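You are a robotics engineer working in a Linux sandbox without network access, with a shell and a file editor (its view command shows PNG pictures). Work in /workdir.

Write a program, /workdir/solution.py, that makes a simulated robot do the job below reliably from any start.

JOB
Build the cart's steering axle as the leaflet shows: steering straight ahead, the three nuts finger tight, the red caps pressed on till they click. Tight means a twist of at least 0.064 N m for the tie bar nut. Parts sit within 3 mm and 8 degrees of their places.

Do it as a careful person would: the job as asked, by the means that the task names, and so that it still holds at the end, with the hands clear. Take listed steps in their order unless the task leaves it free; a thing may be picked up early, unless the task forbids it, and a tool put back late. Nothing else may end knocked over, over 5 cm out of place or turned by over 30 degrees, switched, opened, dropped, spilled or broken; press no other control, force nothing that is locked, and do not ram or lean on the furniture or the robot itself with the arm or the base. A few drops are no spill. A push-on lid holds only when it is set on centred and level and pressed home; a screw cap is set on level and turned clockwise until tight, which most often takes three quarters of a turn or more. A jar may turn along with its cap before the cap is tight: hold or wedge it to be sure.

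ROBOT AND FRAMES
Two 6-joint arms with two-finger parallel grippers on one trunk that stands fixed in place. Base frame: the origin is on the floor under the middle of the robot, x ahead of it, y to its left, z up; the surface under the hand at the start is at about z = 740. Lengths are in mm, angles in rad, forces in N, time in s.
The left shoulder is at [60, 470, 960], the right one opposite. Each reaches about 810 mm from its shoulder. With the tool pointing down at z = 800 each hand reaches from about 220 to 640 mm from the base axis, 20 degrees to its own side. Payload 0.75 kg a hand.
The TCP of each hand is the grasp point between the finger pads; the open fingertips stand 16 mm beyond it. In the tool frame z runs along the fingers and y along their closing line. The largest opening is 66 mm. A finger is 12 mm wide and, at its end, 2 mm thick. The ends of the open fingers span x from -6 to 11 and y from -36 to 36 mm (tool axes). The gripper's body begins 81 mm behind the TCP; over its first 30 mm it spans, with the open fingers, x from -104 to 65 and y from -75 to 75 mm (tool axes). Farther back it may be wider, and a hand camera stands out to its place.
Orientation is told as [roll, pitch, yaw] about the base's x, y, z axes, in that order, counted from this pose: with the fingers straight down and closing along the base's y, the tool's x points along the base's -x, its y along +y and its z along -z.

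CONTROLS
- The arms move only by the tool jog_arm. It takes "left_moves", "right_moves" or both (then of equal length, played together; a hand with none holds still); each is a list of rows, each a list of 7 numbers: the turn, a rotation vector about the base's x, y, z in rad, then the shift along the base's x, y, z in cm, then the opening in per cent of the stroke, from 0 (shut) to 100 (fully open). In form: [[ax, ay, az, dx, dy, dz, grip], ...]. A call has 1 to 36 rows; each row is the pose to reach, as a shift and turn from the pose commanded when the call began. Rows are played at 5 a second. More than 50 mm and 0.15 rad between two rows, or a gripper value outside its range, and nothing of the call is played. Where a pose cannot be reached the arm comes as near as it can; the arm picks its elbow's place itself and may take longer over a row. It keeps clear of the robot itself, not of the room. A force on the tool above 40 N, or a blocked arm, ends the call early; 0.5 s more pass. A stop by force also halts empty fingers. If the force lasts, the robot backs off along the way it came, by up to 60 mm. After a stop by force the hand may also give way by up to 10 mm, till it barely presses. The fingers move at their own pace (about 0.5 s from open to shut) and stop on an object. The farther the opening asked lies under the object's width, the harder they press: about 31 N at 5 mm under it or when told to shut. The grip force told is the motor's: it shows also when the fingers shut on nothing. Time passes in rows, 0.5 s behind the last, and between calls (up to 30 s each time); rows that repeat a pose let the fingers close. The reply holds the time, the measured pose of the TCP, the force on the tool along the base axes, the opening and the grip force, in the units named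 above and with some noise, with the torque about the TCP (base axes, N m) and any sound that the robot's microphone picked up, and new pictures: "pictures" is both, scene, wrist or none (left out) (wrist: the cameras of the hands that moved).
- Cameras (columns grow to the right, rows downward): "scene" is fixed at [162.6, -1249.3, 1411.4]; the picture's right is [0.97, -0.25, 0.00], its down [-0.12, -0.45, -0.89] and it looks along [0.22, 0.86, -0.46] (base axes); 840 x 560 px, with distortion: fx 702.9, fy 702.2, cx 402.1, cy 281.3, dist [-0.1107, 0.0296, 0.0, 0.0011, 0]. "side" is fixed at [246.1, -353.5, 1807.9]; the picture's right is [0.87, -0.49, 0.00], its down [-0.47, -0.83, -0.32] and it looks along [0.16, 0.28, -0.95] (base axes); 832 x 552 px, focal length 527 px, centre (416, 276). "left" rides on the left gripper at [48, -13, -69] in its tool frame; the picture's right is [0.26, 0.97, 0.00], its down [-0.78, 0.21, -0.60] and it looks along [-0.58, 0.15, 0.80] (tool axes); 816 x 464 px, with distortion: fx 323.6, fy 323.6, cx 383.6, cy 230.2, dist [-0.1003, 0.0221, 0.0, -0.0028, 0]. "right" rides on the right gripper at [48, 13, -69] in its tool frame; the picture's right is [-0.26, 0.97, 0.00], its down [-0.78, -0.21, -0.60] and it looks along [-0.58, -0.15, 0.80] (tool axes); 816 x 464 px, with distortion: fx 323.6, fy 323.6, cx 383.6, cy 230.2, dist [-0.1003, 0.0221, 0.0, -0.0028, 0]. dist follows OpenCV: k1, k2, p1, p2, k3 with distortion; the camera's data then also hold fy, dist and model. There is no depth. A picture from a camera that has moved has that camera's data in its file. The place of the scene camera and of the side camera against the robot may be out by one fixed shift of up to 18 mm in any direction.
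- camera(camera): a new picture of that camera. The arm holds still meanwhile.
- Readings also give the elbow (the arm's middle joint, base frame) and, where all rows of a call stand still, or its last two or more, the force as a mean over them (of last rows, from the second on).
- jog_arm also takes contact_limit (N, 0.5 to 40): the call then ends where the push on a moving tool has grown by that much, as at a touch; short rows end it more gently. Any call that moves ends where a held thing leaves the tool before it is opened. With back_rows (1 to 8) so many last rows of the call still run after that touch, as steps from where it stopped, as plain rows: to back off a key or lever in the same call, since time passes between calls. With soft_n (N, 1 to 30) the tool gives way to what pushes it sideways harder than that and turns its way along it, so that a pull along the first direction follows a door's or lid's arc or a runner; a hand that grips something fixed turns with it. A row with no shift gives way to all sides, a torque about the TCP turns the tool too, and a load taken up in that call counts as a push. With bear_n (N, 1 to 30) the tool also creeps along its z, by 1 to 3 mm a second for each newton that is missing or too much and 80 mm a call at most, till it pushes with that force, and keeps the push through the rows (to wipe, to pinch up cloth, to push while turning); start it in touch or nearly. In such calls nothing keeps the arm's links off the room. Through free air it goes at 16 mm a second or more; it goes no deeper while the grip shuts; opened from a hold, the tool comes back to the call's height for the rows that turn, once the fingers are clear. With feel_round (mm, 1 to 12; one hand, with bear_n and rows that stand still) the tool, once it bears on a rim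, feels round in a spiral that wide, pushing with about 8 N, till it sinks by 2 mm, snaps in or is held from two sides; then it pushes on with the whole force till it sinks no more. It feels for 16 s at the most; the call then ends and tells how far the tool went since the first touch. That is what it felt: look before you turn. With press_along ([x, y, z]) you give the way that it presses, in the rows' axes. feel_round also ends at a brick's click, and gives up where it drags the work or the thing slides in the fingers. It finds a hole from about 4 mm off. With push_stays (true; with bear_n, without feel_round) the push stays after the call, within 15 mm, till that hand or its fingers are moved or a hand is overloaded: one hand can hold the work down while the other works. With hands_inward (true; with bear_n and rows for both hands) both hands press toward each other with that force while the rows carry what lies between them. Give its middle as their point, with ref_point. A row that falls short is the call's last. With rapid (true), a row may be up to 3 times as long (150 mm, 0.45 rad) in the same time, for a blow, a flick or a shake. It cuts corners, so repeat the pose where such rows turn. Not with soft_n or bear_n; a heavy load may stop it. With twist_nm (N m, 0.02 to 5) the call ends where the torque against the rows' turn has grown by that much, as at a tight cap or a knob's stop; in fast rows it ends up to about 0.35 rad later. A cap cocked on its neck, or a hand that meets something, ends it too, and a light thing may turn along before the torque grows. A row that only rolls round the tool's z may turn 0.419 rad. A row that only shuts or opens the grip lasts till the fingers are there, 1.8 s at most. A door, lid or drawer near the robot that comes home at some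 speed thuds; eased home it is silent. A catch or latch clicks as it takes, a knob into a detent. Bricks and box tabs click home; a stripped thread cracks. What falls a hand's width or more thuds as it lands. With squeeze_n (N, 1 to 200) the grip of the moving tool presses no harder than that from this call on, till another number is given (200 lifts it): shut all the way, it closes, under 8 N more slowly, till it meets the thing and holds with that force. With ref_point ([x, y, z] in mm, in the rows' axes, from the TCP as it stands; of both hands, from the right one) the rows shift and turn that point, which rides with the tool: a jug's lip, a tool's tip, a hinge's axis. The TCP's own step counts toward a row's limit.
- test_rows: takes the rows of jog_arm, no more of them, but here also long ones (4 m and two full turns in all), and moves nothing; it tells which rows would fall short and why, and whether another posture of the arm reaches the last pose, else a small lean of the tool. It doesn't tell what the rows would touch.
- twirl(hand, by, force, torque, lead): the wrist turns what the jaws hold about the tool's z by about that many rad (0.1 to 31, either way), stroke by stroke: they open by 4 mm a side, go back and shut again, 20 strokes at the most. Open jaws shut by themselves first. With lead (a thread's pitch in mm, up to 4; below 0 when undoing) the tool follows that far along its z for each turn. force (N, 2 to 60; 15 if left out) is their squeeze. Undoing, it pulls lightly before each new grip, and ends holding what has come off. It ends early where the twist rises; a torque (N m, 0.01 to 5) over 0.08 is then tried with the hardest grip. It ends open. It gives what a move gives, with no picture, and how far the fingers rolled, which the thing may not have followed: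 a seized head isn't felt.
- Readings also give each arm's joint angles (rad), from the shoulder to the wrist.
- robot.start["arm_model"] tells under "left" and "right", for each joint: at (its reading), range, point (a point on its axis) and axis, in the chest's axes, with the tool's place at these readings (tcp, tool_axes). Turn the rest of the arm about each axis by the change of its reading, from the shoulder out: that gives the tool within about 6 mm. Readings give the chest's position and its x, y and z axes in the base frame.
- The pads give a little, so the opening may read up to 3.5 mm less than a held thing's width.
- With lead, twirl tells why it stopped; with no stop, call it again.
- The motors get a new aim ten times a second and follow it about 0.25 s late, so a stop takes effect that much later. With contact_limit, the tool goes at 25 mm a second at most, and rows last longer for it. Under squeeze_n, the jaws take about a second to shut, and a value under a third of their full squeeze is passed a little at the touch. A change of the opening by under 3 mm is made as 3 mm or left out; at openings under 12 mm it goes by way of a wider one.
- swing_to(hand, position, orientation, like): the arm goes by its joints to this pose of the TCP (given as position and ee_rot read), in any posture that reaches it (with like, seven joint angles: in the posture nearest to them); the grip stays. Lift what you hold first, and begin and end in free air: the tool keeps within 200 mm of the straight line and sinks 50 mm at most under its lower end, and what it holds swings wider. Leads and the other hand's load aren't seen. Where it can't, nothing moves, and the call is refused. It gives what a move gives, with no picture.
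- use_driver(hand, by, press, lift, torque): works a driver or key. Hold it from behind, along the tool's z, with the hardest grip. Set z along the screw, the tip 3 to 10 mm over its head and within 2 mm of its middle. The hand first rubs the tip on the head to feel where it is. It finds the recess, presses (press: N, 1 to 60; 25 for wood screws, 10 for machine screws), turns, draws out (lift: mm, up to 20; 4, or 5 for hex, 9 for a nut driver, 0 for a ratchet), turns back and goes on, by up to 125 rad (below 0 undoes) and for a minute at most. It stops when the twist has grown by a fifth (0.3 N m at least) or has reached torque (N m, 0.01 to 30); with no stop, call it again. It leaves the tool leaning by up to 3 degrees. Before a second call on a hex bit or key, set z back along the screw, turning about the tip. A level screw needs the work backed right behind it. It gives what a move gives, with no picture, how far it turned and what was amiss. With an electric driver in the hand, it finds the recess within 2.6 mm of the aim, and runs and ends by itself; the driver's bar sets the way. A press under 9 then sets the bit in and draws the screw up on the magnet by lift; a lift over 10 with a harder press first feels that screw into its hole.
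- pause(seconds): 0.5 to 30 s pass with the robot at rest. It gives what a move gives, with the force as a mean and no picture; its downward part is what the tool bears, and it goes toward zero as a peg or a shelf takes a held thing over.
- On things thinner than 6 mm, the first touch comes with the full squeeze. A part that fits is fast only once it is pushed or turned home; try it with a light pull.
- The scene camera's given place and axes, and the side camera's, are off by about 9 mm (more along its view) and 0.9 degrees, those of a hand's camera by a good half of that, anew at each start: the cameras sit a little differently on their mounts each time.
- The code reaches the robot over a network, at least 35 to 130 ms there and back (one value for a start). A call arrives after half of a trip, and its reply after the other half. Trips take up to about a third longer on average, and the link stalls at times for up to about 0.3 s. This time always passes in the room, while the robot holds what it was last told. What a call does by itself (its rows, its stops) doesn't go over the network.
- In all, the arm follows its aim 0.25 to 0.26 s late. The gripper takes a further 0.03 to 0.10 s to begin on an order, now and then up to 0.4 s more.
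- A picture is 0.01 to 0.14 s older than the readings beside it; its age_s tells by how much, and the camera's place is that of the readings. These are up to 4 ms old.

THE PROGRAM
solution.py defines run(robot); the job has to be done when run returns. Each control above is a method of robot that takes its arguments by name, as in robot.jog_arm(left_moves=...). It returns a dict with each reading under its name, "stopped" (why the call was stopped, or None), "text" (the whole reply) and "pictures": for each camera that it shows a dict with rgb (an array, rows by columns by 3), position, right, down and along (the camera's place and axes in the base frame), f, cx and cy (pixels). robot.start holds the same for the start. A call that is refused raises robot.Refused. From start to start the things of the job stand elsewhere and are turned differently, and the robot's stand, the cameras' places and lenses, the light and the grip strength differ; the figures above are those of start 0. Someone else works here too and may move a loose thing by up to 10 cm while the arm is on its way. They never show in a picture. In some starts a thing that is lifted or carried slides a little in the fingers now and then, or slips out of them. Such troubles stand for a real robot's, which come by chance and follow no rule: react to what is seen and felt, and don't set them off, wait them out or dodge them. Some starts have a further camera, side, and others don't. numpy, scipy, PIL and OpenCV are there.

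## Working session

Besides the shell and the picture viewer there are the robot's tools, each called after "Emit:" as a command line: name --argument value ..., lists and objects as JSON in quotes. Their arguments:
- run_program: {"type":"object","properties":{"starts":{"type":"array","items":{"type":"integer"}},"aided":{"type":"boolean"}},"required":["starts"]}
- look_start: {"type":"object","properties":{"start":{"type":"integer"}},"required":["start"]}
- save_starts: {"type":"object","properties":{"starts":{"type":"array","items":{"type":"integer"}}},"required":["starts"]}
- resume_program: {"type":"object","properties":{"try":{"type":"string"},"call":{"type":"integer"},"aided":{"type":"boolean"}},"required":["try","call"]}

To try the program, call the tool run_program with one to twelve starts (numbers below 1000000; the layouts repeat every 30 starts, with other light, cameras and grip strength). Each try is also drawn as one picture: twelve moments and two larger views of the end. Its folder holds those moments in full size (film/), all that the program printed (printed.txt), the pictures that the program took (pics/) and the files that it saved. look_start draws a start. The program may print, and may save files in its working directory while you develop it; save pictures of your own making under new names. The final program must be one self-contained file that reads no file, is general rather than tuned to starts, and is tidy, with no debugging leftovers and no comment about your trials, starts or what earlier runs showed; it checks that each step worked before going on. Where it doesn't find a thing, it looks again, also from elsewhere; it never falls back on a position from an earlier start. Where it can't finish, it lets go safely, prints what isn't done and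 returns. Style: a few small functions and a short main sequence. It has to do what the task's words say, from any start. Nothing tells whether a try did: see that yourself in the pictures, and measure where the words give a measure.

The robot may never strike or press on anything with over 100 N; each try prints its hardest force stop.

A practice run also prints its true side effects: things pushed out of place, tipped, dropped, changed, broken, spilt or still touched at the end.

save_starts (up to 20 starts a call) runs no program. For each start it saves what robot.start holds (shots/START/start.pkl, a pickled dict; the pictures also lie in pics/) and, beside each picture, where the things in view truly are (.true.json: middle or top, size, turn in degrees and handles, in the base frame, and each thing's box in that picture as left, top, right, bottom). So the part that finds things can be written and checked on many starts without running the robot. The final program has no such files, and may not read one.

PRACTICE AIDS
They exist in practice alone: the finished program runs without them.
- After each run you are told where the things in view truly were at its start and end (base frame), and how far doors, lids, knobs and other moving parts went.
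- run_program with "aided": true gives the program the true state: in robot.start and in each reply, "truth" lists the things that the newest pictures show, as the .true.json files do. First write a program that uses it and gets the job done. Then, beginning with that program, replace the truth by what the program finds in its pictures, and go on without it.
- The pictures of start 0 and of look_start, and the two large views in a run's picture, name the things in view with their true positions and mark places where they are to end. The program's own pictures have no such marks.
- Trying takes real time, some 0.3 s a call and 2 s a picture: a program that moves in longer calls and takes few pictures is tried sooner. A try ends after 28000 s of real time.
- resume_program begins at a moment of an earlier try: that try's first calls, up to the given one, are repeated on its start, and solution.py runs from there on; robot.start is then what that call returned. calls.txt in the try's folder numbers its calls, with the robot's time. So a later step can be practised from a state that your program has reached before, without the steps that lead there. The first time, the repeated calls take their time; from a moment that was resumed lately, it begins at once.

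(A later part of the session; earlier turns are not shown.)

```bash
cd /workdir; cat src/a_geometry.py src/b_models.py
```

```text
"""Builds the cart's steering axle as its leaflet shows, with two arms and their hand cameras.

All places are in the jig's frame: the origin lies on the board under the middle kingpin, x points
away from the robot, y to its left and z up. Lengths are in mm and angles in rad.
"""
import contextlib
import functools
import itertools

import cv2
import numpy as np
from scipy import ndimage
from scipy.spatial import ConvexHull
from scipy.spatial.transform import Rotation

X, Y, Z = np.eye(3)
DOWN = np.diag([-1.0, 1.0, -1.0])
norm = np.linalg.norm


class Trouble(Exception):
    """A step did not go as it should, and may be tried again."""


class Stuck(Exception):
    """The job cannot be finished."""


# ---------------------------------------------------------------- poses and solids

def unit(v):
    return v / np.maximum(norm(v, axis=-1, keepdims=True), 1e-12)


def turn(vector):
    vector = np.asarray(vector, float)
    return cv2.Rodrigues(vector)[0] if vector.ndim == 1 else Rotation.from_rotvec(vector).as_matrix()


def turn_of(rotation):
    return Rotation.from_matrix(rotation[:3, :3]).as_rotvec()


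def pose(place=(0, 0, 0), rotation=np.eye(3)):
    T = np.zeros(np.broadcast_shapes(np.shape(place)[:-1], rotation.shape[:-2]) + (4, 4))
    T[..., :3, :3], T[..., :3, 3], T[..., 3, 3] = rotation, place, 1
    return T


def nudge(six):
    """The pose made of a shift and a rotation vector."""
    return pose(six[:3], turn(six[3:]))


def inverse(T):
    return pose(-T[:3, :3].T @ T[:3, 3], T[:3, :3].T)


def carry(T, points):
    return np.asarray(points, float) @ np.swapaxes(T[..., :3, :3], -1, -2) + (T[:3, 3] if T.ndim == 2 else T[..., None, :3, 3])


def shifted(T, by):
    return pose(T[..., :3, 3] + by, T[..., :3, :3])


def wrap(angle):
    return (angle + np.pi) % (2 * np.pi) - np.pi


def yaw_of(T):
    return np.arctan2(T[1, 0] - T[0, 1], T[0, 0] + T[1, 1])


def angle_between(a, b):
    return np.arccos(np.clip(unit(a) @ unit(b), -1, 1))


def righting(axis):
    """The smallest rotation that takes this axis to the vertical."""
    return turn(unit(np.cross(axis, Z) + 1e-9 * X) * angle_between(axis, Z))


class Solid:
    """A convex solid of one colour, with sample points along its edges."""

    def __init__(self, colour, corners, step=2.5):
        hull = ConvexHull(corners)
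        self.colour, self.corners = colour, hull.points[hull.vertices]
        self.planes = np.unique(hull.equations.round(5), axis=0)
        self.middle = (self.corners.min(0) + self.corners.max(0)) / 2
        self.radius = norm(self.corners - self.middle, axis=1).max()
        rows = []
        for face, corner in itertools.product(range(len(hull.simplices)), range(3)):
            other = hull.neighbors[face, corner]
            first, second = hull.equations[face, :3], hull.equations[other, :3]
            if other > face and first @ second < 0.9999:
                a, b = hull.points[np.delete(hull.simplices[face], corner)]
                count = max(1, round(norm(b - a) / step))
                rows += [[a + (b - a) * (i + 0.5) / count, unit(b - a), first, second] for i in range(count)]
        self.samples = np.array(rows).transpose(1, 0, 2)

    def surface(self, cell):
        """Patches of the faces, about a cell wide: their middles, and their normals times their areas."""
        hull, random = ConvexHull(self.corners), np.random.default_rng(0)
        a, b, c = hull.points[hull.simplices].transpose(1, 0, 2)
        areas = norm(np.cross(b - a, c - a), axis=1) / 2
        faces = random.choice(len(areas), 20000, p=areas / areas.sum())
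        points = (hull.points[hull.simplices[faces]] * random.dirichlet(np.ones(3), len(faces))[..., None]).sum(1)
        normals = hull.equations[faces, :3]
        keys = np.c_[np.floor((points - self.middle) / cell), (1.3 * normals).round()]
        groups = np.unique(keys, axis=0, return_inverse=True)[1].ravel()
        sums = np.array([np.bincount(groups, column) for column in np.c_[points, normals, np.ones(len(faces))].T]).T
        sums = sums[sums[:, 6] > 0.15 * np.median(sums[:, 6])]
        return sums[:, :3] / sums[:, 6:], sums[:, 3:6] * areas.sum() / len(faces)

    def outline(self, eye):
        """Points and tangents of the silhouette as seen from the eye."""
        points, tangents, first, second = self.samples
        a, b = ((eye - points) * first).sum(1), ((eye - points) * second).sum(1)
        edge = a * b < 0
        sign = np.sign((np.cross(points - eye, tangents) * (first + second)).sum(1))
        return points[edge], (tangents * sign[:, None])[edge]

    def depth(self, eye, rays):
        """How far each ray goes till it meets the solid."""
        far = np.full(len(rays), np.inf)
        to = self.middle - eye
        along = rays @ to
        near = np.flatnonzero((to @ to - along ** 2 < self.radius ** 2) & (along > -self.radius))
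        if len(near):
            slope = rays[near] @ self.planes[:, :3].T + 1e-12
            t = -(self.planes[:, :3] @ eye + self.planes[:, 3]) / slope
            enter, leave = np.where(slope < 0, t, 0).max(1), np.where(slope > 0, t, np.inf).min(1)
            far[near] = np.where(enter < leave, enter, np.inf)
        return far


def thinned(points, cell):
    return points[np.unique((points / cell).round(), axis=0, return_index=True)[1]]


def circle(x, y, radius, sides=32):
    angles = np.arange(sides) * 2 * np.pi / sides
    return np.c_[x + radius * np.cos(angles), y + radius * np.sin(angles)]


def rounded(x0, x1, y0, y1, radius):
    return np.vstack([circle(x, y, radius, 16) for x in (x0 + radius, x1 - radius) for y in (y0 + radius, y1 - radius)])


def plate(colour, z0, z1, *outlines, step=2.5):
    points = np.vstack(outlines)
    return Solid(colour, np.vstack([np.c_[points, np.full(len(points), z)] for z in (z0, z1)]), step)


def box(colour, x0, x1, y0, y1, z0, z1, step=2.5):
    return plate(colour, z0, z1, list(itertools.product((x0, x1), (y0, y1))), step=step)


def lathe(colour, profile, x=0, y=0, place=np.eye(4), sides=32):
    """A turned solid from its (radius, height) profile."""
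    rings = [np.c_[circle(x, y, radius, sides), np.full(sides, z)] for radius, z in profile]
    return Solid(colour, carry(place, np.vstack(rings)), 1.5)


def cast(eye, rays, scene):
    """For each ray the distance to the first solid of the scene, and that solid's colour."""
    far, colour = np.full(len(rays), np.inf), np.full(len(rays), '', 'U8')
    for solids, T in scene:
        own_eye, own_rays = (eye - T[:3, 3]) @ T[:3, :3], rays @ T[:3, :3]
        for solid in solids:
            depth = solid.depth(own_eye, own_rays)
            colour[depth < far] = solid.colour
            far = np.minimum(far, depth)
    return far, colour

# ---------------------------------------------------------------- what things look like

WOODS = {'board', 'table', 'block'}
WOOD_COLOURS = {'board': np.array([200.0, 168.0, 108.0]), 'table': np.array([165.0, 122.0, 72.0])}

# For finding edges: signals of the linear channels that fall at a thing's outline, and the backgrounds where they do.
SIGNALS = {
    'black': (lambda r, g, b: -25 * r ** 0.55, WOODS | {'stand'}),
    'board': (lambda r, g, b: 35 * g ** 0.62, {'table'}),
    'block': (lambda r, g, b: -18 * g ** 0.62, {'board'}),
    'white': (lambda r, g, b: 45 * (b + 0.02) / (r + 0.04), WOODS | {'mirror', 'rim', 'stand'}),
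    'red': (lambda r, g, b: 30 * (0.8 * r - 1.3 * g), WOODS | {'black', 'mirror', 'white', 'hand'}),
    'orange': (lambda r, g, b: 30 * (0.8 * r - 1.2 * g), WOODS | {'black', 'mirror', 'hand'}),
    'blue': (lambda r, g, b: 30 * (b - 0.7 * r), WOODS | {'black', 'brass', 'mirror', 'hand'}),
    'brass': (lambda r, g, b: -60 * (b + 0.01) / (g + 0.02), WOODS | {'black', 'blue', 'white', 'hand'}),
    'any': (lambda *channels: -30 * norm(np.gradient(np.sqrt(channels), axis=2), axis=0).cumsum(1), {'black', 'hand', 'white', 'rim'}),
}
GLOSSY = ['white', 'rim', 'hole']

# For finding things: margins that are over 0 on a colour, and over 1 where it is plain.
TESTS = {
    'black': lambda r, g, b: np.min([((62 + 6 * (b - 0.8 * r)).clip(62, 120) - r) / 15, (1.6 * r + 20 - b) / 6, (b - 0.48 * r + 3) / 3], 0),
    'white': lambda r, g, b: np.minimum((b - 0.655 * r) / (0.05 * r + 1), np.minimum(r - 62, 1.15 * r - b) / 12),
    'rim': lambda r, g, b: TESTS['white'](r, g, b),
    'red': lambda r, g, b: np.minimum((0.68 * r - 14 - g) / 6, (0.18 * r + 1 - g + b) / (0.04 * r + 1)),
    'orange': lambda r, g, b: np.minimum((0.6 * r - 6 - g) / 8, (g - b - 0.2 * r) / (0.04 * r + 1)),
    'blue': lambda r, g, b: np.minimum(b - 1.05 * r - 12, b - g - 10) / 6,
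    'brass': lambda r, g, b: np.minimum((0.5 * g - 2 - b) / (0.05 * g + 1), (g - 0.56 * r) / 4),
    'wood': lambda r, g, b: np.minimum((0.655 * r - b) / (0.05 * r + 1), (r - 45) / 15),
}

WOOD_HUES = {'white': (1, 0.84, 0.56), 'rim': (1, 0.84, 0.56), 'brass': (1, 0.84, 0.51), 'red': (1, 0.8, 0.5), 'orange': (1, 0.8, 0.5)}
LOOKALIKES = {'white': GLOSSY, 'rim': GLOSSY, 'brass': [*GLOSSY, 'black', 'block', 'stand'], 'orange': ['block', 'stand']}

TABLE_EDGE, TABLE_TOP, BEAM_TOP, PIN_TOP = -190.0, -12.0, 24.7, 74.7
BOARD_X, BOARD_Y = (-134.4, 184.0), (-419.0, 419.0)
PINS, LEVER, PLATE, STUD_TOP, HUB_TOP, HOLE = (-140.0, 0.0, 140.0), 80.0, 4.0, 30.3, 32.0, 4.9
PEGS, BAR_REST = [(-43.4, y, 9.0) for y in (-232, -284, -336)], (153.0, 0.0, 14.0)


def both(function):
    return [solid for side in (-1, 1) for solid in function(side)]


def beam():
    section = rounded(-12.5, 12.5, 0, BEAM_TOP, 2)
    tube = Solid('black', [(x, y, z) for x, z in section for y in (-165, 165)])
    tabs = [plate('black', 0, 2.3, rounded(-45, 45, y - 14, y + 14, 4)) for y in (-85, 85)]
    pins = [lathe('mirror', [(6, BEAM_TOP), (6, PIN_TOP - 1.5), (4.6, PIN_TOP - 0.3)], 0, y) for y in PINS]
    return [tube] + tabs + pins + [lathe('white', [(4.8, PIN_TOP - 0.3), (4.8, PIN_TOP)], 0, y) for y in PINS]


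def blocks(side):
    return [box('block', -23, 23, side * 165.5, side * 175.5, 0, 17.4),
            *both(lambda end: [box('block', end * 13, end * 23, side * 110.5, side * 165.5, 0, 17.4)]),
            box('stand', 132, 173, side * 94, side * 106, 0, 14), box('stand', 44, 65, side * 315, side * 326, 0, 11)]


def finger(side):
    """A finger in the tool's frame at no opening: its tip exactly, the rest generously."""
    def frustum(colour, *faces):
        return Solid(colour, [(x, side * y, z) for xs, ys, z in faces for x in xs for y in ys], 1.0)
    bulge = [(x, side * y, z) for x, z in circle(8, -42, 19, 12) for y in (5, 30)]
    return [frustum('black', ((-1.6, 8.4), (0, 1.7), 15.8), ((-15, 15.2), (3.6, 19), -22)),
            frustum('hand', ((-14, 16), (3, 19), -17), ((-28, 22), (7, 40), -81)), Solid('hand', bulge, 10)]


JIG = [box('table', TABLE_EDGE, 480, -750, 750, -40, TABLE_TOP, 200), box('board', *BOARD_X, *BOARD_Y, TABLE_TOP, 0, 10),
       *beam(), *both(blocks), lathe('block', [(12.7, 0), (12.7, 21)], -95, -125),
       *[lathe('stand', [(6.5, 0), (6.5, 9)], x, y) for x, y, _ in PEGS]]
FINGERS = {side: finger(side) for side in (-1, 1)}
FINGER_SKIN = np.vstack([thinned(solid.samples[0], cell) for solid, cell in zip(FINGERS[1], (4, 10, 12))])
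FINGERTIPS = np.array([(-1.6, 0, 15.8), (8.4, 0, 15.8)])
BODY_SKIN = np.vstack([np.mgrid[x:65:6j, -75:75:7j, z:z + 1].reshape(3, -1).T for x, z in ((-35, -81), (-104, -100), (-104, -150))]
                      + [np.mgrid[42:58:2j, -22:22:4j, -68:-67].reshape(3, -1).T])


class Kind:
    """A kind of part. Its frame lies as it is fitted, with the origin at the lower mouth of its bore.

    A grip is the point between the pads, the closing direction, the width and a cost.
    A round part looks the same after one of its so many turns, and an even one also upside down.
    A handle is a set of grips by which the part is moved without being lifted.
    Rough grips lie off the middle, and only serve to get a round part out of a corner.
    """

    def __init__(self, name, colour, solids, grips, turns=1, even=False, rests=(0,), marks=None, handle=None):
        self.name, self.colour, self.solids, self.turns, self.even = name, colour, solids, turns, even
        self.grips, self.handle = grips, handle and Kind(name, colour, solids, handle, marks=[None])
        self.rests = [[tilt] for tilt in rests]
        self.slants = [0.4, 0.8, 1.2, 1.9, 2.3, 2.7] if turns > 1 else [0.1, 0.2, 0.35, 0.55]
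        corners = np.vstack([solid.corners for solid in solids])
        self.middle, self.height = (corners.min(0) + corners.max(0)) / 2, corners[:, 2].max()
        self.radius = norm(corners - self.middle, axis=1).max()
        self.skin = thinned(np.vstack([solid.samples[0] for solid in solids]), 3.5 if self.radius < 100 else 6)
        self.marks = marks or [self.mark(colour) for colour in TESTS if any(solid.colour == colour for solid in solids)]

    def rough(self):
        grips = [(point + aside, closing, width, cost) for point, closing, width, cost in self.grips
                 for aside in (4 * Z, -4 * Z, 4 * np.cross(closing, Z), -4 * np.cross(closing, Z))]
        return Kind(self.name, self.colour, self.solids, grips, self.turns, marks=[None])

    def mark(self, colour):
        """A colour with the middles and areas of the patches that show it."""
        return colour, *map(np.vstack, zip(*[self.open_surface(solid) for solid in self.solids if solid.colour == colour]))

    def open_surface(self, solid):
        """The patches of one of its solids that no other hides."""
        points, areas = solid.surface(np.clip(self.radius / 4.5 if self.radius < 120 else 8, 2, 0.6 * solid.radius))
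        hidden = [(points @ other.planes[:, :3].T + other.planes[:, 3] < 0.02).all(1) for other in self.solids if other is not solid and other.colour != 'hole']
        keep = ~np.any(hidden + [np.zeros(len(points), bool)], 0)
        return (points - 0.9 * unit(areas))[keep], areas[keep] * (3 if solid.colour == 'brass' else 1)


def faced_ring(radius, height):
    """A ring of which only the faces have a colour of their own."""
    return [lathe('rim', [(radius - 0.05, 0.1), (radius - 0.05, height - 0.1)]),
            *[lathe('white', [(radius, z), (radius, z + 0.1)]) for z in (0, height - 0.1)]]


HUB = lathe('black', [(10.7, 0), (10.7, HUB_TOP)])
STUD = lathe('brass', [(4, PLATE), (4, STUD_TOP - 1.4), (2.6, STUD_TOP)], LEVER)


def plate_grips(x, width):
    return [((x, 0, 1.5), side * Y, width, 100 / abs(x) - 1.4) for side in (-1, 1)]


def edge_grips(y, width):
    """Grips across the tie bar, which holds even if the closing line slants."""
    return [((0, y, 0.5), turn(Y * slant)[:, 0] * side, width, 4 * abs(slant)) for slant in np.arange(-6, 7) * 0.07 for side in (-1, 1)]


def across(width, *heights):
    return [(Z * height, Y, width, 0.3 * rank) for rank, height in enumerate(heights)]


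def hub_grips(weight):
    """Grips on a hub, the better the more they close along the line to where its weight lies."""
    return [(Z * height, (*closing, 0), 21.6, cost + abs(closing @ (weight[1], -weight[0])) / 10)
            for closing in circle(0, 0, 1, 24) for height, cost in ((17, 0), (25, 0.7))]


def knuckle(name, side):
    outward = pose(Z * 17, turn(-X * side * np.pi / 2))
    solids = [plate('black', 0, PLATE, circle(0, 0, 11), circle(LEVER, 0, 11)), HUB, STUD,
              lathe('black', [(9, 5), (9, 16.6)], place=outward), lathe('white', [(5.9, 16.6), (5.9, 66)], place=outward)]
    return Kind(name, 'black', solids, hub_grips((18, 14 * side)), handle=plate_grips(64, 22) + plate_grips(52, 22))


def yoke():
    waist = [(x, side * y) for x, y in ((-40, 16), (-12, 23), (20, 23)) for side in (-1, 1)]
    solids = [plate('black', 0, PLATE, outline) for outline in (rounded(-94, -10, -16, 16, 12.5), [*waist, *rounded(50, 92, -15.3, 15.3, 12)])]
    return Kind('yoke', 'black', solids + [HUB, STUD], hub_grips((4, 0)), handle=plate_grips(-70, 32) + plate_grips(-50, 32))


def tie_bar():
    """Two shanks and two cheeks round the middle hole, which is lined with small wedges."""
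    cheek = [(x, end * y) for x, y in ((17.8, 2), (17, 6.5), (10.6, 30), (6, 30)) for end in (-1, 1)]
    outlines = [[*rounded(-10.6, 10.6, 20, 151.2, 4), (-10.6, 6), (10.6, 6)], [*circle(0, -141, 10.6), (-10.6, -6), (10.6, -6)], cheek, np.negative(cheek)]
    wedges = [np.vstack([np.roll(circle(0, 0, radius, 8), shift, 0)[:2] for radius in (HOLE, 9.5)]) for shift in range(8)]
    solids = [plate('black', 0, PLATE, outline) for outline in outlines] + [plate('black', 0, PLATE, wedge, step=1) for wedge in wedges]
    grips, ends = edge_grips(0, 34.5) + [(0 * Z, side * X, 34.5, 1) for side in (-1, 1)], edge_grips(-128, 21) + edge_grips(128, 21)
    return Kind('tie bar', 'black', solids, grips, handle=ends)


def leaflet():
    slope = pose(Z * TABLE_TOP, turn(-Y * 1.08))
    paper = [(x, y, 0) for x in (4, 30, 70) for y in (-200, 200)] + [(4, y, 0) for y in range(-180, 181, 30)]
    around = [(-7, y, TABLE_TOP) for y in range(-200, 201, 40)] + [(x, y, TABLE_TOP) for x in (0, 8) for y in (-212, 212)]
    marks = [('white', carry(slope, paper), np.tile(slope[:3, 2], (len(paper), 1))), ('wood', np.array(around), np.tile(Z, (len(around), 1)))]
    sheet = carry(slope, box('paper', 0, 305, -226, 226, -3, 0, 100).corners)
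    return Kind('leaflet', 'white', [Solid('paper', np.vstack([sheet, sheet * (1, 1, 0) + (20, 0, TABLE_TOP)]), 50)], [], marks=marks)


COLLAR = Kind('thrust collar', 'white', faced_ring(12.3, 8), across(24.6, 5, 7), 24, True, (0, np.pi / 2))
WASHER = Kind('washer', 'white', faced_ring(10.3, 2) + [lathe('hole', [(4.4, z), (4.4, z + 0.1)]) for z in (-0.02, 1.92)], across(20, 1, 0), 24, True)
SPACER = Kind('spacer', 'blue', [lathe('blue', [(7.8, 0), (7.8, 10)])], across(15.6, 5.5, 7.5), 24, True, (0, np.pi / 2))
CAP = Kind('red cap', 'red', [lathe('red', [(11, 0), (11, 11.5), (9, 14)])], across(22, 7, 9), 24, rests=(0, np.pi / 2, np.pi))
NUT = Kind('nut', 'brass', [lathe('brass', [(7.4, 0), (7.4, 5.5)], sides=6), lathe('brass', [(6.2, 5), (6.2, 7.5), (5.5, 8)])],
           [((-2.6, 0, 4.3), Y, 13, 0), ((0, 0, 2.6), Y, 13, 1), ((0, 2.6, 4), X, 14.6, 3)], 6, rests=(0, np.pi / 2, np.pi))
DRAWBAR_PIN = Kind('drawbar pin', 'orange', [lathe('mirror', [(4, 0), (4, 30)]), lathe('orange', [(10, 30), (10, 42), (8.5, 44)])],
                   across(20, 36), 24, rests=(0, 1.37, np.pi))
BEAM = Kind('beam', 'black', JIG[1:], [], marks=[None])
YOKE, TIE_BAR, LEAFLET = yoke(), tie_bar(), leaflet()
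RIGHT_KNUCKLE, LEFT_KNUCKLE = knuckle('right knuckle', -1), knuckle('left knuckle', 1)
LINKS = (RIGHT_KNUCKLE, YOKE, LEFT_KNUCKLE)
```

```bash
cd /workdir; cat src/c_view.py src/d_arm.py
```

```text
# ---------------------------------------------------------------- pictures

class View:
    """A hand camera's picture, with the camera's pose and the fingers that stand in it."""

    def __init__(self, picture, q, opening, mount):
        self.rgb, self.q, self.opening, self.mount = picture['rgb'], q, opening, mount
        self.camera, self.tool, self.fingers, self.gain = None, None, [], None
        self.focal = np.array([picture['f'], picture.get('fy', picture['f'])])
        self.centre = np.array([picture['cx'], picture['cy']]) - 0.5
        self.dist = np.array(picture.get('dist', np.zeros(5)), float)
        self.smooth = cv2.GaussianBlur(self.rgb, (0, 0), 0.9)

    @property
    def eye(self):
        return self.camera[:3, 3]

    def flat(self, points, camera=None):
        """Undistorted picture coordinates of points."""
        seen = carry(inverse(self.camera if camera is None else camera), points)
        return seen[..., :2] / np.maximum(seen[..., 2:], 1.0)

    def distort(self, flat):
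        k1, k2, p1, p2, k3 = self.dist
        x, y = flat[..., 0], flat[..., 1]
        r = np.minimum(x * x + y * y, 3.5)
        gain = 1 + r * (k1 + r * (k2 + r * k3))
        bent = np.stack([x * gain + 2 * p1 * x * y + p2 * (r + 2 * x * x),
                         y * gain + 2 * p2 * x * y + p1 * (r + 2 * y * y)], -1)
        return bent * self.focal + self.centre

    def pixels(self, points):
        return self.distort(self.flat(points))

    def inside(self, pixels, margin=2):
        return ((pixels >= margin) & (pixels <= np.array(self.rgb.shape[1::-1]) - 1 - margin)).all(-1)

    def shows(self, points, scene):
        """Which of these points lie well within the picture, with nothing far in front of them."""
        far = cast(self.eye, unit(points - self.eye), scene + self.fingers)[0]
        return self.inside(self.pixels(points), 5) & (norm(self.flat(points), axis=1) < 1.6) & (far > norm(points - self.eye, axis=1) - 24)

    def aims_near(self, place):
        return angle_between(place - self.eye, self.tool[:3, :3] @ (-0.25, 0, 0.96)) < 0.45

    def rays(self, flat):
        return unit(np.c_[flat, np.ones(len(flat))] @ self.camera[:3, :3].T)

    def linear(self):
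        return (8000 * cv2.GaussianBlur((self.rgb * self.balance() / 200) ** 1.6, (0, 0), 0.7)).clip(0, 65535).astype('u2')

    def glitter(self):
        """How much the brightness changes in all directions round each pixel, as on polished metal but not along a shadow."""
        return np.sqrt(cv2.cornerMinEigenVal(np.log(self.smooth[..., 1] + np.float32(12)), 7).clip(0))

    def signal(self, colour, pixels):
        """At a grid of pixels, a value that falls at the outline of things of this colour."""
        return SIGNALS[colour][0](*self.sample(self.linear, pixels).transpose(2, 0, 1) / 8000)

    def colours(self, pixels):
        """The balanced red, green and blue at a grid of pixels."""
        return (self.sample(self.smooth, pixels) * self.balance()).transpose(2, 0, 1)

    def share(self, points, *colours):
        """The share of a grid of points that show one of these colours."""
        channels = self.colours(self.pixels(points))
        return np.any([TESTS[colour](*channels) > 0 for colour in colours], 0).mean()

    def balance(self):
        """The gains that give the wood its usual colour."""
        if self.gain is None:
            flat = np.mgrid[-1.2:1.3:0.06, -0.7:0.7:0.05].reshape(2, -1).T
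            flat = flat[self.inside(self.distort(flat))]
            met = cast(self.eye, self.rays(flat), [(JIG[:2], np.eye(4))] + self.fingers)[1]
            wood = 'board' if (met == 'board').sum() > 60 else 'table'
            u, v = self.distort(flat[met == wood]).astype(int).T
            colours = self.rgb[v, u].astype('f4')
            lit = colours[colours[:, 1] >= np.median(colours[:, 1])] if len(colours) > 30 else [WOOD_COLOURS[wood]]
            self.gain = (WOOD_COLOURS[wood] / np.maximum(np.median(lit, 0), 20)).astype('f4')
        return self.gain

    def edges(self, solids, T, scene, reach):
        """Looks for a body's silhouette within so many pixels of where it is expected.

        Gives the visible silhouette points in the body's frame, their normals and the edges' places
        in undistorted coordinates, and whether an edge was found.
        """
        eye = carry(inverse(T), self.eye)
        outlines = [solid.outline(eye) for solid in solids]
        own, tangents = (np.vstack([outline[i] for outline in outlines]) for i in (0, 1))
        colours = np.repeat([solid.colour for solid in solids], [len(outline[0]) for outline in outlines])
        points, pixel = carry(T, own), 1 / self.focal[0]
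        flat = self.flat(points)
        along = unit(self.flat(carry(T, own + 0.1 * tangents)) - flat)
        normals = np.c_[-along[:, 1], along[:, 0]]
        keep = self.inside(self.distort(flat), 4) & np.isin(colours, [*SIGNALS, *GLOSSY]) & (norm(flat, axis=1) < 1.8)
        own, points, flat, along, normals, colours = (a[keep] for a in (own, points, flat, along, normals, colours))
        probes = np.vstack([flat + normals * pixel * d for d in (-0.3, 1.0, 3.0)])
        far, met = (a.reshape(3, -1) for a in cast(self.eye, self.rays(probes), scene + self.fingers))
        distance = norm(points - self.eye, axis=1)
        keep = (far[0] > distance - np.where(np.isin(colours, GLOSSY), 1.7, 4)) & (met[0] == colours) & (far[1:] > distance - 12).all(0)
        colours = np.array([signal_for(colour, set(behind)) for colour, *behind in zip(colours, *met[1:])], 'U8')
        keep &= colours != ''
        own, flat, along, normals, colours = (a[keep] for a in (own, flat, along, normals, colours))
        steps = np.arange(-reach - 1.5, reach + 1.6, 0.5)
        offset, found = np.zeros(len(own)), np.zeros(len(own), bool)
        for colour in set(colours):
            rows = np.flatnonzero(colours == colour)
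            line = flat[rows, None] + normals[rows, None] * steps[:, None] * pixel
            profile = np.mean([self.signal(colour, self.distort(line + along[rows, None] * d * pixel)) for d in (-1, 0, 1)], 0)
            offset[rows], found[rows] = steepest_fall(profile, steps, reach)
        return own, normals, flat + normals * offset[:, None] * pixel, found

    @staticmethod
    def sample(image, pixels):
        u, v = pixels.astype('f4').transpose(2, 0, 1)
        return cv2.remap(image, u, v, cv2.INTER_LINEAR, borderMode=cv2.BORDER_REPLICATE)

    def misses(self, edges, T, camera=None):
        """How many pixels the found edges lie from the body's outline at this pose."""
        own, normals, places, found = edges
        return ((self.flat(carry(T, own), camera) - places) * normals).sum(1)[found] * self.focal[0]


def signal_for(colour, backgrounds):
    """The name of the signal that shows the outline of a colour against these backgrounds, if there is one."""
    return next((name for name in [colour] + ['any'] * (colour in GLOSSY) if name in SIGNALS and backgrounds <= SIGNALS[name][1]), '')


def steepest_fall(profiles, steps, reach):
    """Where each profile falls most steeply, with a liking for the middle, and whether that is an edge."""
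    fall, at = profiles[:, :-4] - profiles[:, 4:], steps[2:-2]
    rows = np.arange(len(fall))
    peaks = (fall[:, 1:-1] >= fall[:, :-2]) & (fall[:, 1:-1] > fall[:, 2:])
    best = 1 + (fall[:, 1:-1] * peaks / (1 + (at[1:-1] / reach) ** 2)).argmax(1)
    a, b, c = (fall[rows, best + i] for i in (-1, 0, 1))
    fine = np.clip(0.5 * (a - c) / np.minimum(a - 2 * b + c, -1e-6), -1, 1)
    return at[best] + 0.5 * fine, peaks[rows, best - 1] & (b > 1)


def solve(misses, start, mean, spread, scale, rounds=3):
    """Robust least squares on pixel misses, with a Gaussian prior. Gives the values and their covariance."""
    values, steps = np.array(start, float), np.diag(np.minimum(spread, 1.0) * 0.01)
    base = misses(values)
    slope = np.array([(misses(values + step) - base) / step.sum() for step in steps]).reshape(len(values), -1).T
    for _ in range(rounds):
        miss = base + slope @ (values - start)
        weight = 1 / (1 + (miss / scale) ** 2) ** 2 / max(scale, 1.0) ** 2 / 2
        covariance = np.linalg.inv(slope.T @ (slope * weight[:, None]) + np.diag(spread ** -2.0))
        values = values - covariance @ (slope.T @ (weight * miss) + (values - mean) / spread ** 2)
    return values, covariance

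# ---------------------------------------------------------------- the arms

UPPER_ARM, FOREARM, HAND = 305.94, 300.0, 200.0
LOWEST = np.array([-2.9, -1.2, 0.45, -1.9, 0.35, -2.9])
HIGHEST = np.array([2.9, 1.39, 2.7, 1.9, 2.1, 2.9])
FRICTION = np.array([1.5, 12.0, 5.5, 2.0, 2.5, 1.5]) / 1000
SAG = np.array([0, 12.0, 5.0, 0, 5.0, 0]) / 1000
STROKE, EMPTY = 66.0, 0.8


def forward(q):
    """The tool's pose from the shoulder at one set of joint angles, or at many."""
    waist, lift, bend, twist, pitch, roll = q.T[..., None]
    upper = turn(Z * waist) @ turn(Y * lift)
    forearm = upper @ turn(Y * bend)
    tool = forearm @ turn(Z * twist) @ turn(Y * pitch) @ turn(Z * roll)
    return pose(upper[..., 2] * UPPER_ARM + forearm[..., 2] * FOREARM + tool[..., 2] * HAND, tool)


def backward(T):
    """The joint angles for one tool pose from the shoulder, or for many."""
    x, y, z = np.moveaxis(T[..., :3, 3] - HAND * T[..., :3, 2], -1, 0)
    waist = np.arctan2(y, x)
    bend = np.arccos(np.clip((x * x + y * y + z * z - UPPER_ARM ** 2 - FOREARM ** 2) / (2 * UPPER_ARM * FOREARM), -1, 0.93))
    lift = np.arctan2(np.hypot(x, y), z) - np.arctan2(FOREARM * np.sin(bend), UPPER_ARM + FOREARM * np.cos(bend))
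    forearm = Rotation.from_euler('ZY', np.stack([waist, lift + bend], -1).reshape(-1, 2)).as_matrix()
    M = np.swapaxes(forearm, -1, -2).reshape(T[..., :3, :3].shape) @ T[..., :3, :3]
    return np.stack([waist, lift, bend, np.arctan2(M[..., 1, 2], M[..., 0, 2]), np.arccos(np.clip(M[..., 2, 2], -1, 1)),
                     np.arctan2(M[..., 2, 1], -M[..., 2, 0])], -1)


def gap(T, goal):
    """The shift and the turn from a pose to a goal."""
    return np.r_[goal[:3, 3] - T[:3, 3], turn_of(goal[:3, :3] @ T[:3, :3].T)]


def hand_points(width):
    """Points on the outside of a hand that is this far open, in the tool's frame."""
    return np.vstack([BODY_SKIN] + [(FINGER_SKIN + Y * width / 2) * (1, side, 1) for side in FINGERS])


def clears_deck(q):
    """Whether the hand keeps off the deck on which the arms stand."""
    points = carry(forward(q), hand_points(50))
    return ((points[..., 0] > 125) | (points[..., 2] > -104)).all(-1)


class Arm:
    """An arm with its camera. Its errors are the shoulder's place and the offsets of joints, fingers and camera."""

    def __init__(self, robot, hand):
        self.robot, self.hand, self.side = robot, hand, 1 if hand == 'left' else -1
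        self.mounted = np.add(robot.start['chest position'], robot.start['arm_model'][hand]['point'][1])
        self.errors = np.r_[self.mounted - (430, 0, 752), np.zeros(15)]
        self.width, self.slack, self.lead, self.parked = STROKE, np.zeros(6), -SAG, False
        self.load, self.held, self.clicked, self.aims, self.shunned = None, None, False, [], []
        self.read(robot.start)
        self.mount = self.look().mount
        self.anchor()

    def read(self, reply):
        self.reply, self.opening = reply, reply[self.hand + '_opening']
        self.clicked |= any(sound in str(reply.get('heard')) for sound in ('snap', 'click'))
        rotation = Rotation.from_euler('xyz', reply[self.hand + '_ee_rot']).as_matrix() @ DOWN
        self.told = pose(reply[self.hand + '_position'], rotation)
        self.q = backward(shifted(self.told, -self.mounted))

    def anchor(self):
        """Commands the pose in which the arm stands as a whole, so that the rows that follow count from it exactly."""
        self.command = self.q + self.lead + FRICTION * self.slack
        T = shifted(forward(self.command), self.mounted)
        orientation = Rotation.from_matrix(T[:3, :3] @ DOWN).as_euler('xyz')
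        with contextlib.suppress(self.robot.Refused):
            self.read(self.robot.swing_to(hand=self.hand, position=T[:3, 3].tolist(), orientation=orientation.tolist(),
                                          like=self.reply[self.hand + '_joint angles']))

    @property
    def shoulder(self):
        return self.errors[:3]

    @property
    def push(self):
        """The upward force on the tool."""
        return self.reply[self.hand + '_force'][2]

    @property
    def touches(self):
        return abs(self.push) > 4.5

    @property
    def carried(self):
        return self.tool() @ self.held

    def holds(self, width):
        return width - 4 < self.opening < width + 3

    def tool(self, q=None, errors=None):
        """The tool's true pose."""
        errors = self.errors if errors is None else errors
        return shifted(forward((self.q if q is None else q) + errors[3:9]), errors[:3]) @ pose(errors[9:12])

    def joints(self, T):
        """The readings at which the tool truly has this pose."""
        return backward(pose(-self.shoulder) @ T @ pose(-self.errors[9:12])) - self.errors[3:9]

    def reaches(self, T):
        q = self.joints(T)
        return ((q > LOWEST) & (q < HIGHEST)).all(-1) & clears_deck(q)

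    def dislike(self, tools):
        """How much these poses resemble those of attempts that have failed."""
        return sum(np.exp(-norm((tools - T)[:, :2, 3] / 30, axis=1) ** 2 - norm((tools - T)[:, :3, :3] / 0.45, axis=(1, 2)) ** 2)
                   for T in self.shunned)

    def slope(self, held):
        """How a held frame shifts and turns with each joint."""
        now = self.tool() @ held
        return np.array([gap(now, self.tool(self.q + step) @ held) for step in np.eye(6) * 1e-4]).T * 1e4

    def camera(self, view, errors=None):
        errors = self.errors if errors is None else errors
        return self.tool(view.q, errors) @ view.mount @ nudge(errors[12:])

    def place_view(self, view):
        view.camera, view.tool = self.camera(view), self.tool(view.q)
        view.fingers = [(FINGERS[side], view.tool @ pose(Y * side * view.opening / 2)) for side in FINGERS]

    def hand_points(self, width=None):
        """Points on the outside of the hand and of what it holds, in the tool's frame."""
        points = hand_points(self.width if width is None else width)
        return points if self.load is None else np.vstack([points, carry(self.held, self.load.kind.skin)])

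    def look(self):
        """The picture of the last reply, or else a new one."""
        if self.hand not in self.reply['pictures']:
            self.play([self.command], pictures='wrist')
        picture = self.reply['pictures'][self.hand]
        axes = Rotation.from_matrix(np.array([picture['right'], picture['down'], picture['along']]).T).as_matrix()
        view = View(picture, self.q, self.opening, inverse(self.told) @ pose(picture['position'], axes))
        self.place_view(view)
        return view

    def play(self, commands, **options):
        """Plays joint commands as rows."""
        start = forward(self.command)
        return self.send([gap(start, forward(command)) for command in commands], commands[-1], **options)

    def roll(self, by, shift=0 * Z, step=0.4, **options):
        """Rolls the hand round its own axis, while it creeps by a shift."""
        start, shares = forward(self.command), np.linspace(0, 1, int(max(abs(by) / step, norm(shift) / 1.8)) + 2)[1:]
        end, self.slack[5] = shifted(start @ pose(rotation=turn(Z * by)), shift), np.sign(by)
        return self.send(np.outer(shares, np.r_[shift, by * start[:3, 2]]), backward(end), **options)

    def send(self, steps, command, **options):
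        """Plays shifts and turns that end at a joint command. Tells whether nothing stopped them."""
        rows = [[*step[3:], *step[:3] / 10, 100 * self.width / STROKE] for step in steps]
        self.read(self.robot.jog_arm(**{self.hand + '_moves': np.array(rows).tolist()}, **options))
        self.command, self.parked = command, False
        whole = not self.reply['stopped'] and not any('out of reach' in key for key in self.reply)
        if not whole:
            self.anchor()
        return whole

    def follow(self, path, picture=False, touch=False):
        """Moves through joint readings. The commands lead by the friction, and by the sag as it was last seen in free air."""
        commands, last = [self.command], self.q
        for q in path:
            self.slack, last = np.clip(self.slack + (q - last) / 0.001, -1, 1), q
            command = q + self.lead + FRICTION * self.slack
            poses = forward(np.linspace(commands[-1], command, 7))
            steps = 6 * np.array([gap(a, b) for a, b in zip(poses, poses[1:])])
            count = int(max(norm(steps[:, :3], axis=1).max() / 45, norm(steps[:, 3:], axis=1).max() / 0.135)) + 1
            commands += list(np.linspace(commands[-1], command, count + 1)[1:])
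        commands = commands[1:]
        while len(commands) > 22:
            if not self.play(commands[:22]):
                return False
            commands = commands[22:]
        whole = self.play(commands + commands[-1:], **({'pictures': 'wrist'} if picture else {}))
        if not touch and not self.touches:
            self.lead = self.command - self.q - FRICTION * self.slack
        return whole

    def line(self, start, goal, step):
        """Joint readings along a straight line."""
        way = gap(start, goal)
        shares = np.linspace(0, 1, int(max(norm(way[:3]) / step, norm(way[3:]) / 0.1)) + 2)[1:]
        return [self.joints(pose(start[:3, 3] + way[:3] * s, turn(way[3:] * s) @ start[:3, :3])) for s in shares]

    def slide(self, goal, step=10.0, **options):
        return self.follow(self.line(self.tool(), goal, step), **options)

    def trim(self, goal, held=np.eye(4), tolerance=0.6, tries=3):
        """Brings a held frame over its goal by small moves, mostly of the wrist, which has little friction."""
        weights, costs = np.diag([10, 10, 2, 60, 60, 200.0]), np.diag([40, 400, 400, 40, 40, 40.0])
        for _ in range(tries):
            miss = gap(self.tool() @ held, goal)
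            if norm(miss[:2]) < tolerance and abs(miss[2]) < 1.5 and abs(miss[5]) < tolerance / 60 or self.push > 4.5 and miss[2] < 0:
                break
            slope = weights @ self.slope(held)
            step = np.linalg.solve(slope.T @ slope + costs ** 2, slope.T @ weights @ miss)
            self.follow([self.q + 0.85 * step])

    def bear(self, force):
        """Bears straight down on what the hand touches."""
        self.play([self.command] * 12, bear_n=force, press_along=[0, 0, -1])

    def rise(self, height, **options):
        return self.slide(shifted(self.tool(), Z * height), **options)

    def grip(self, width, **options):
        self.width = float(np.clip(width, 0, STROKE))
        self.play([self.command] * 4, **options)
```

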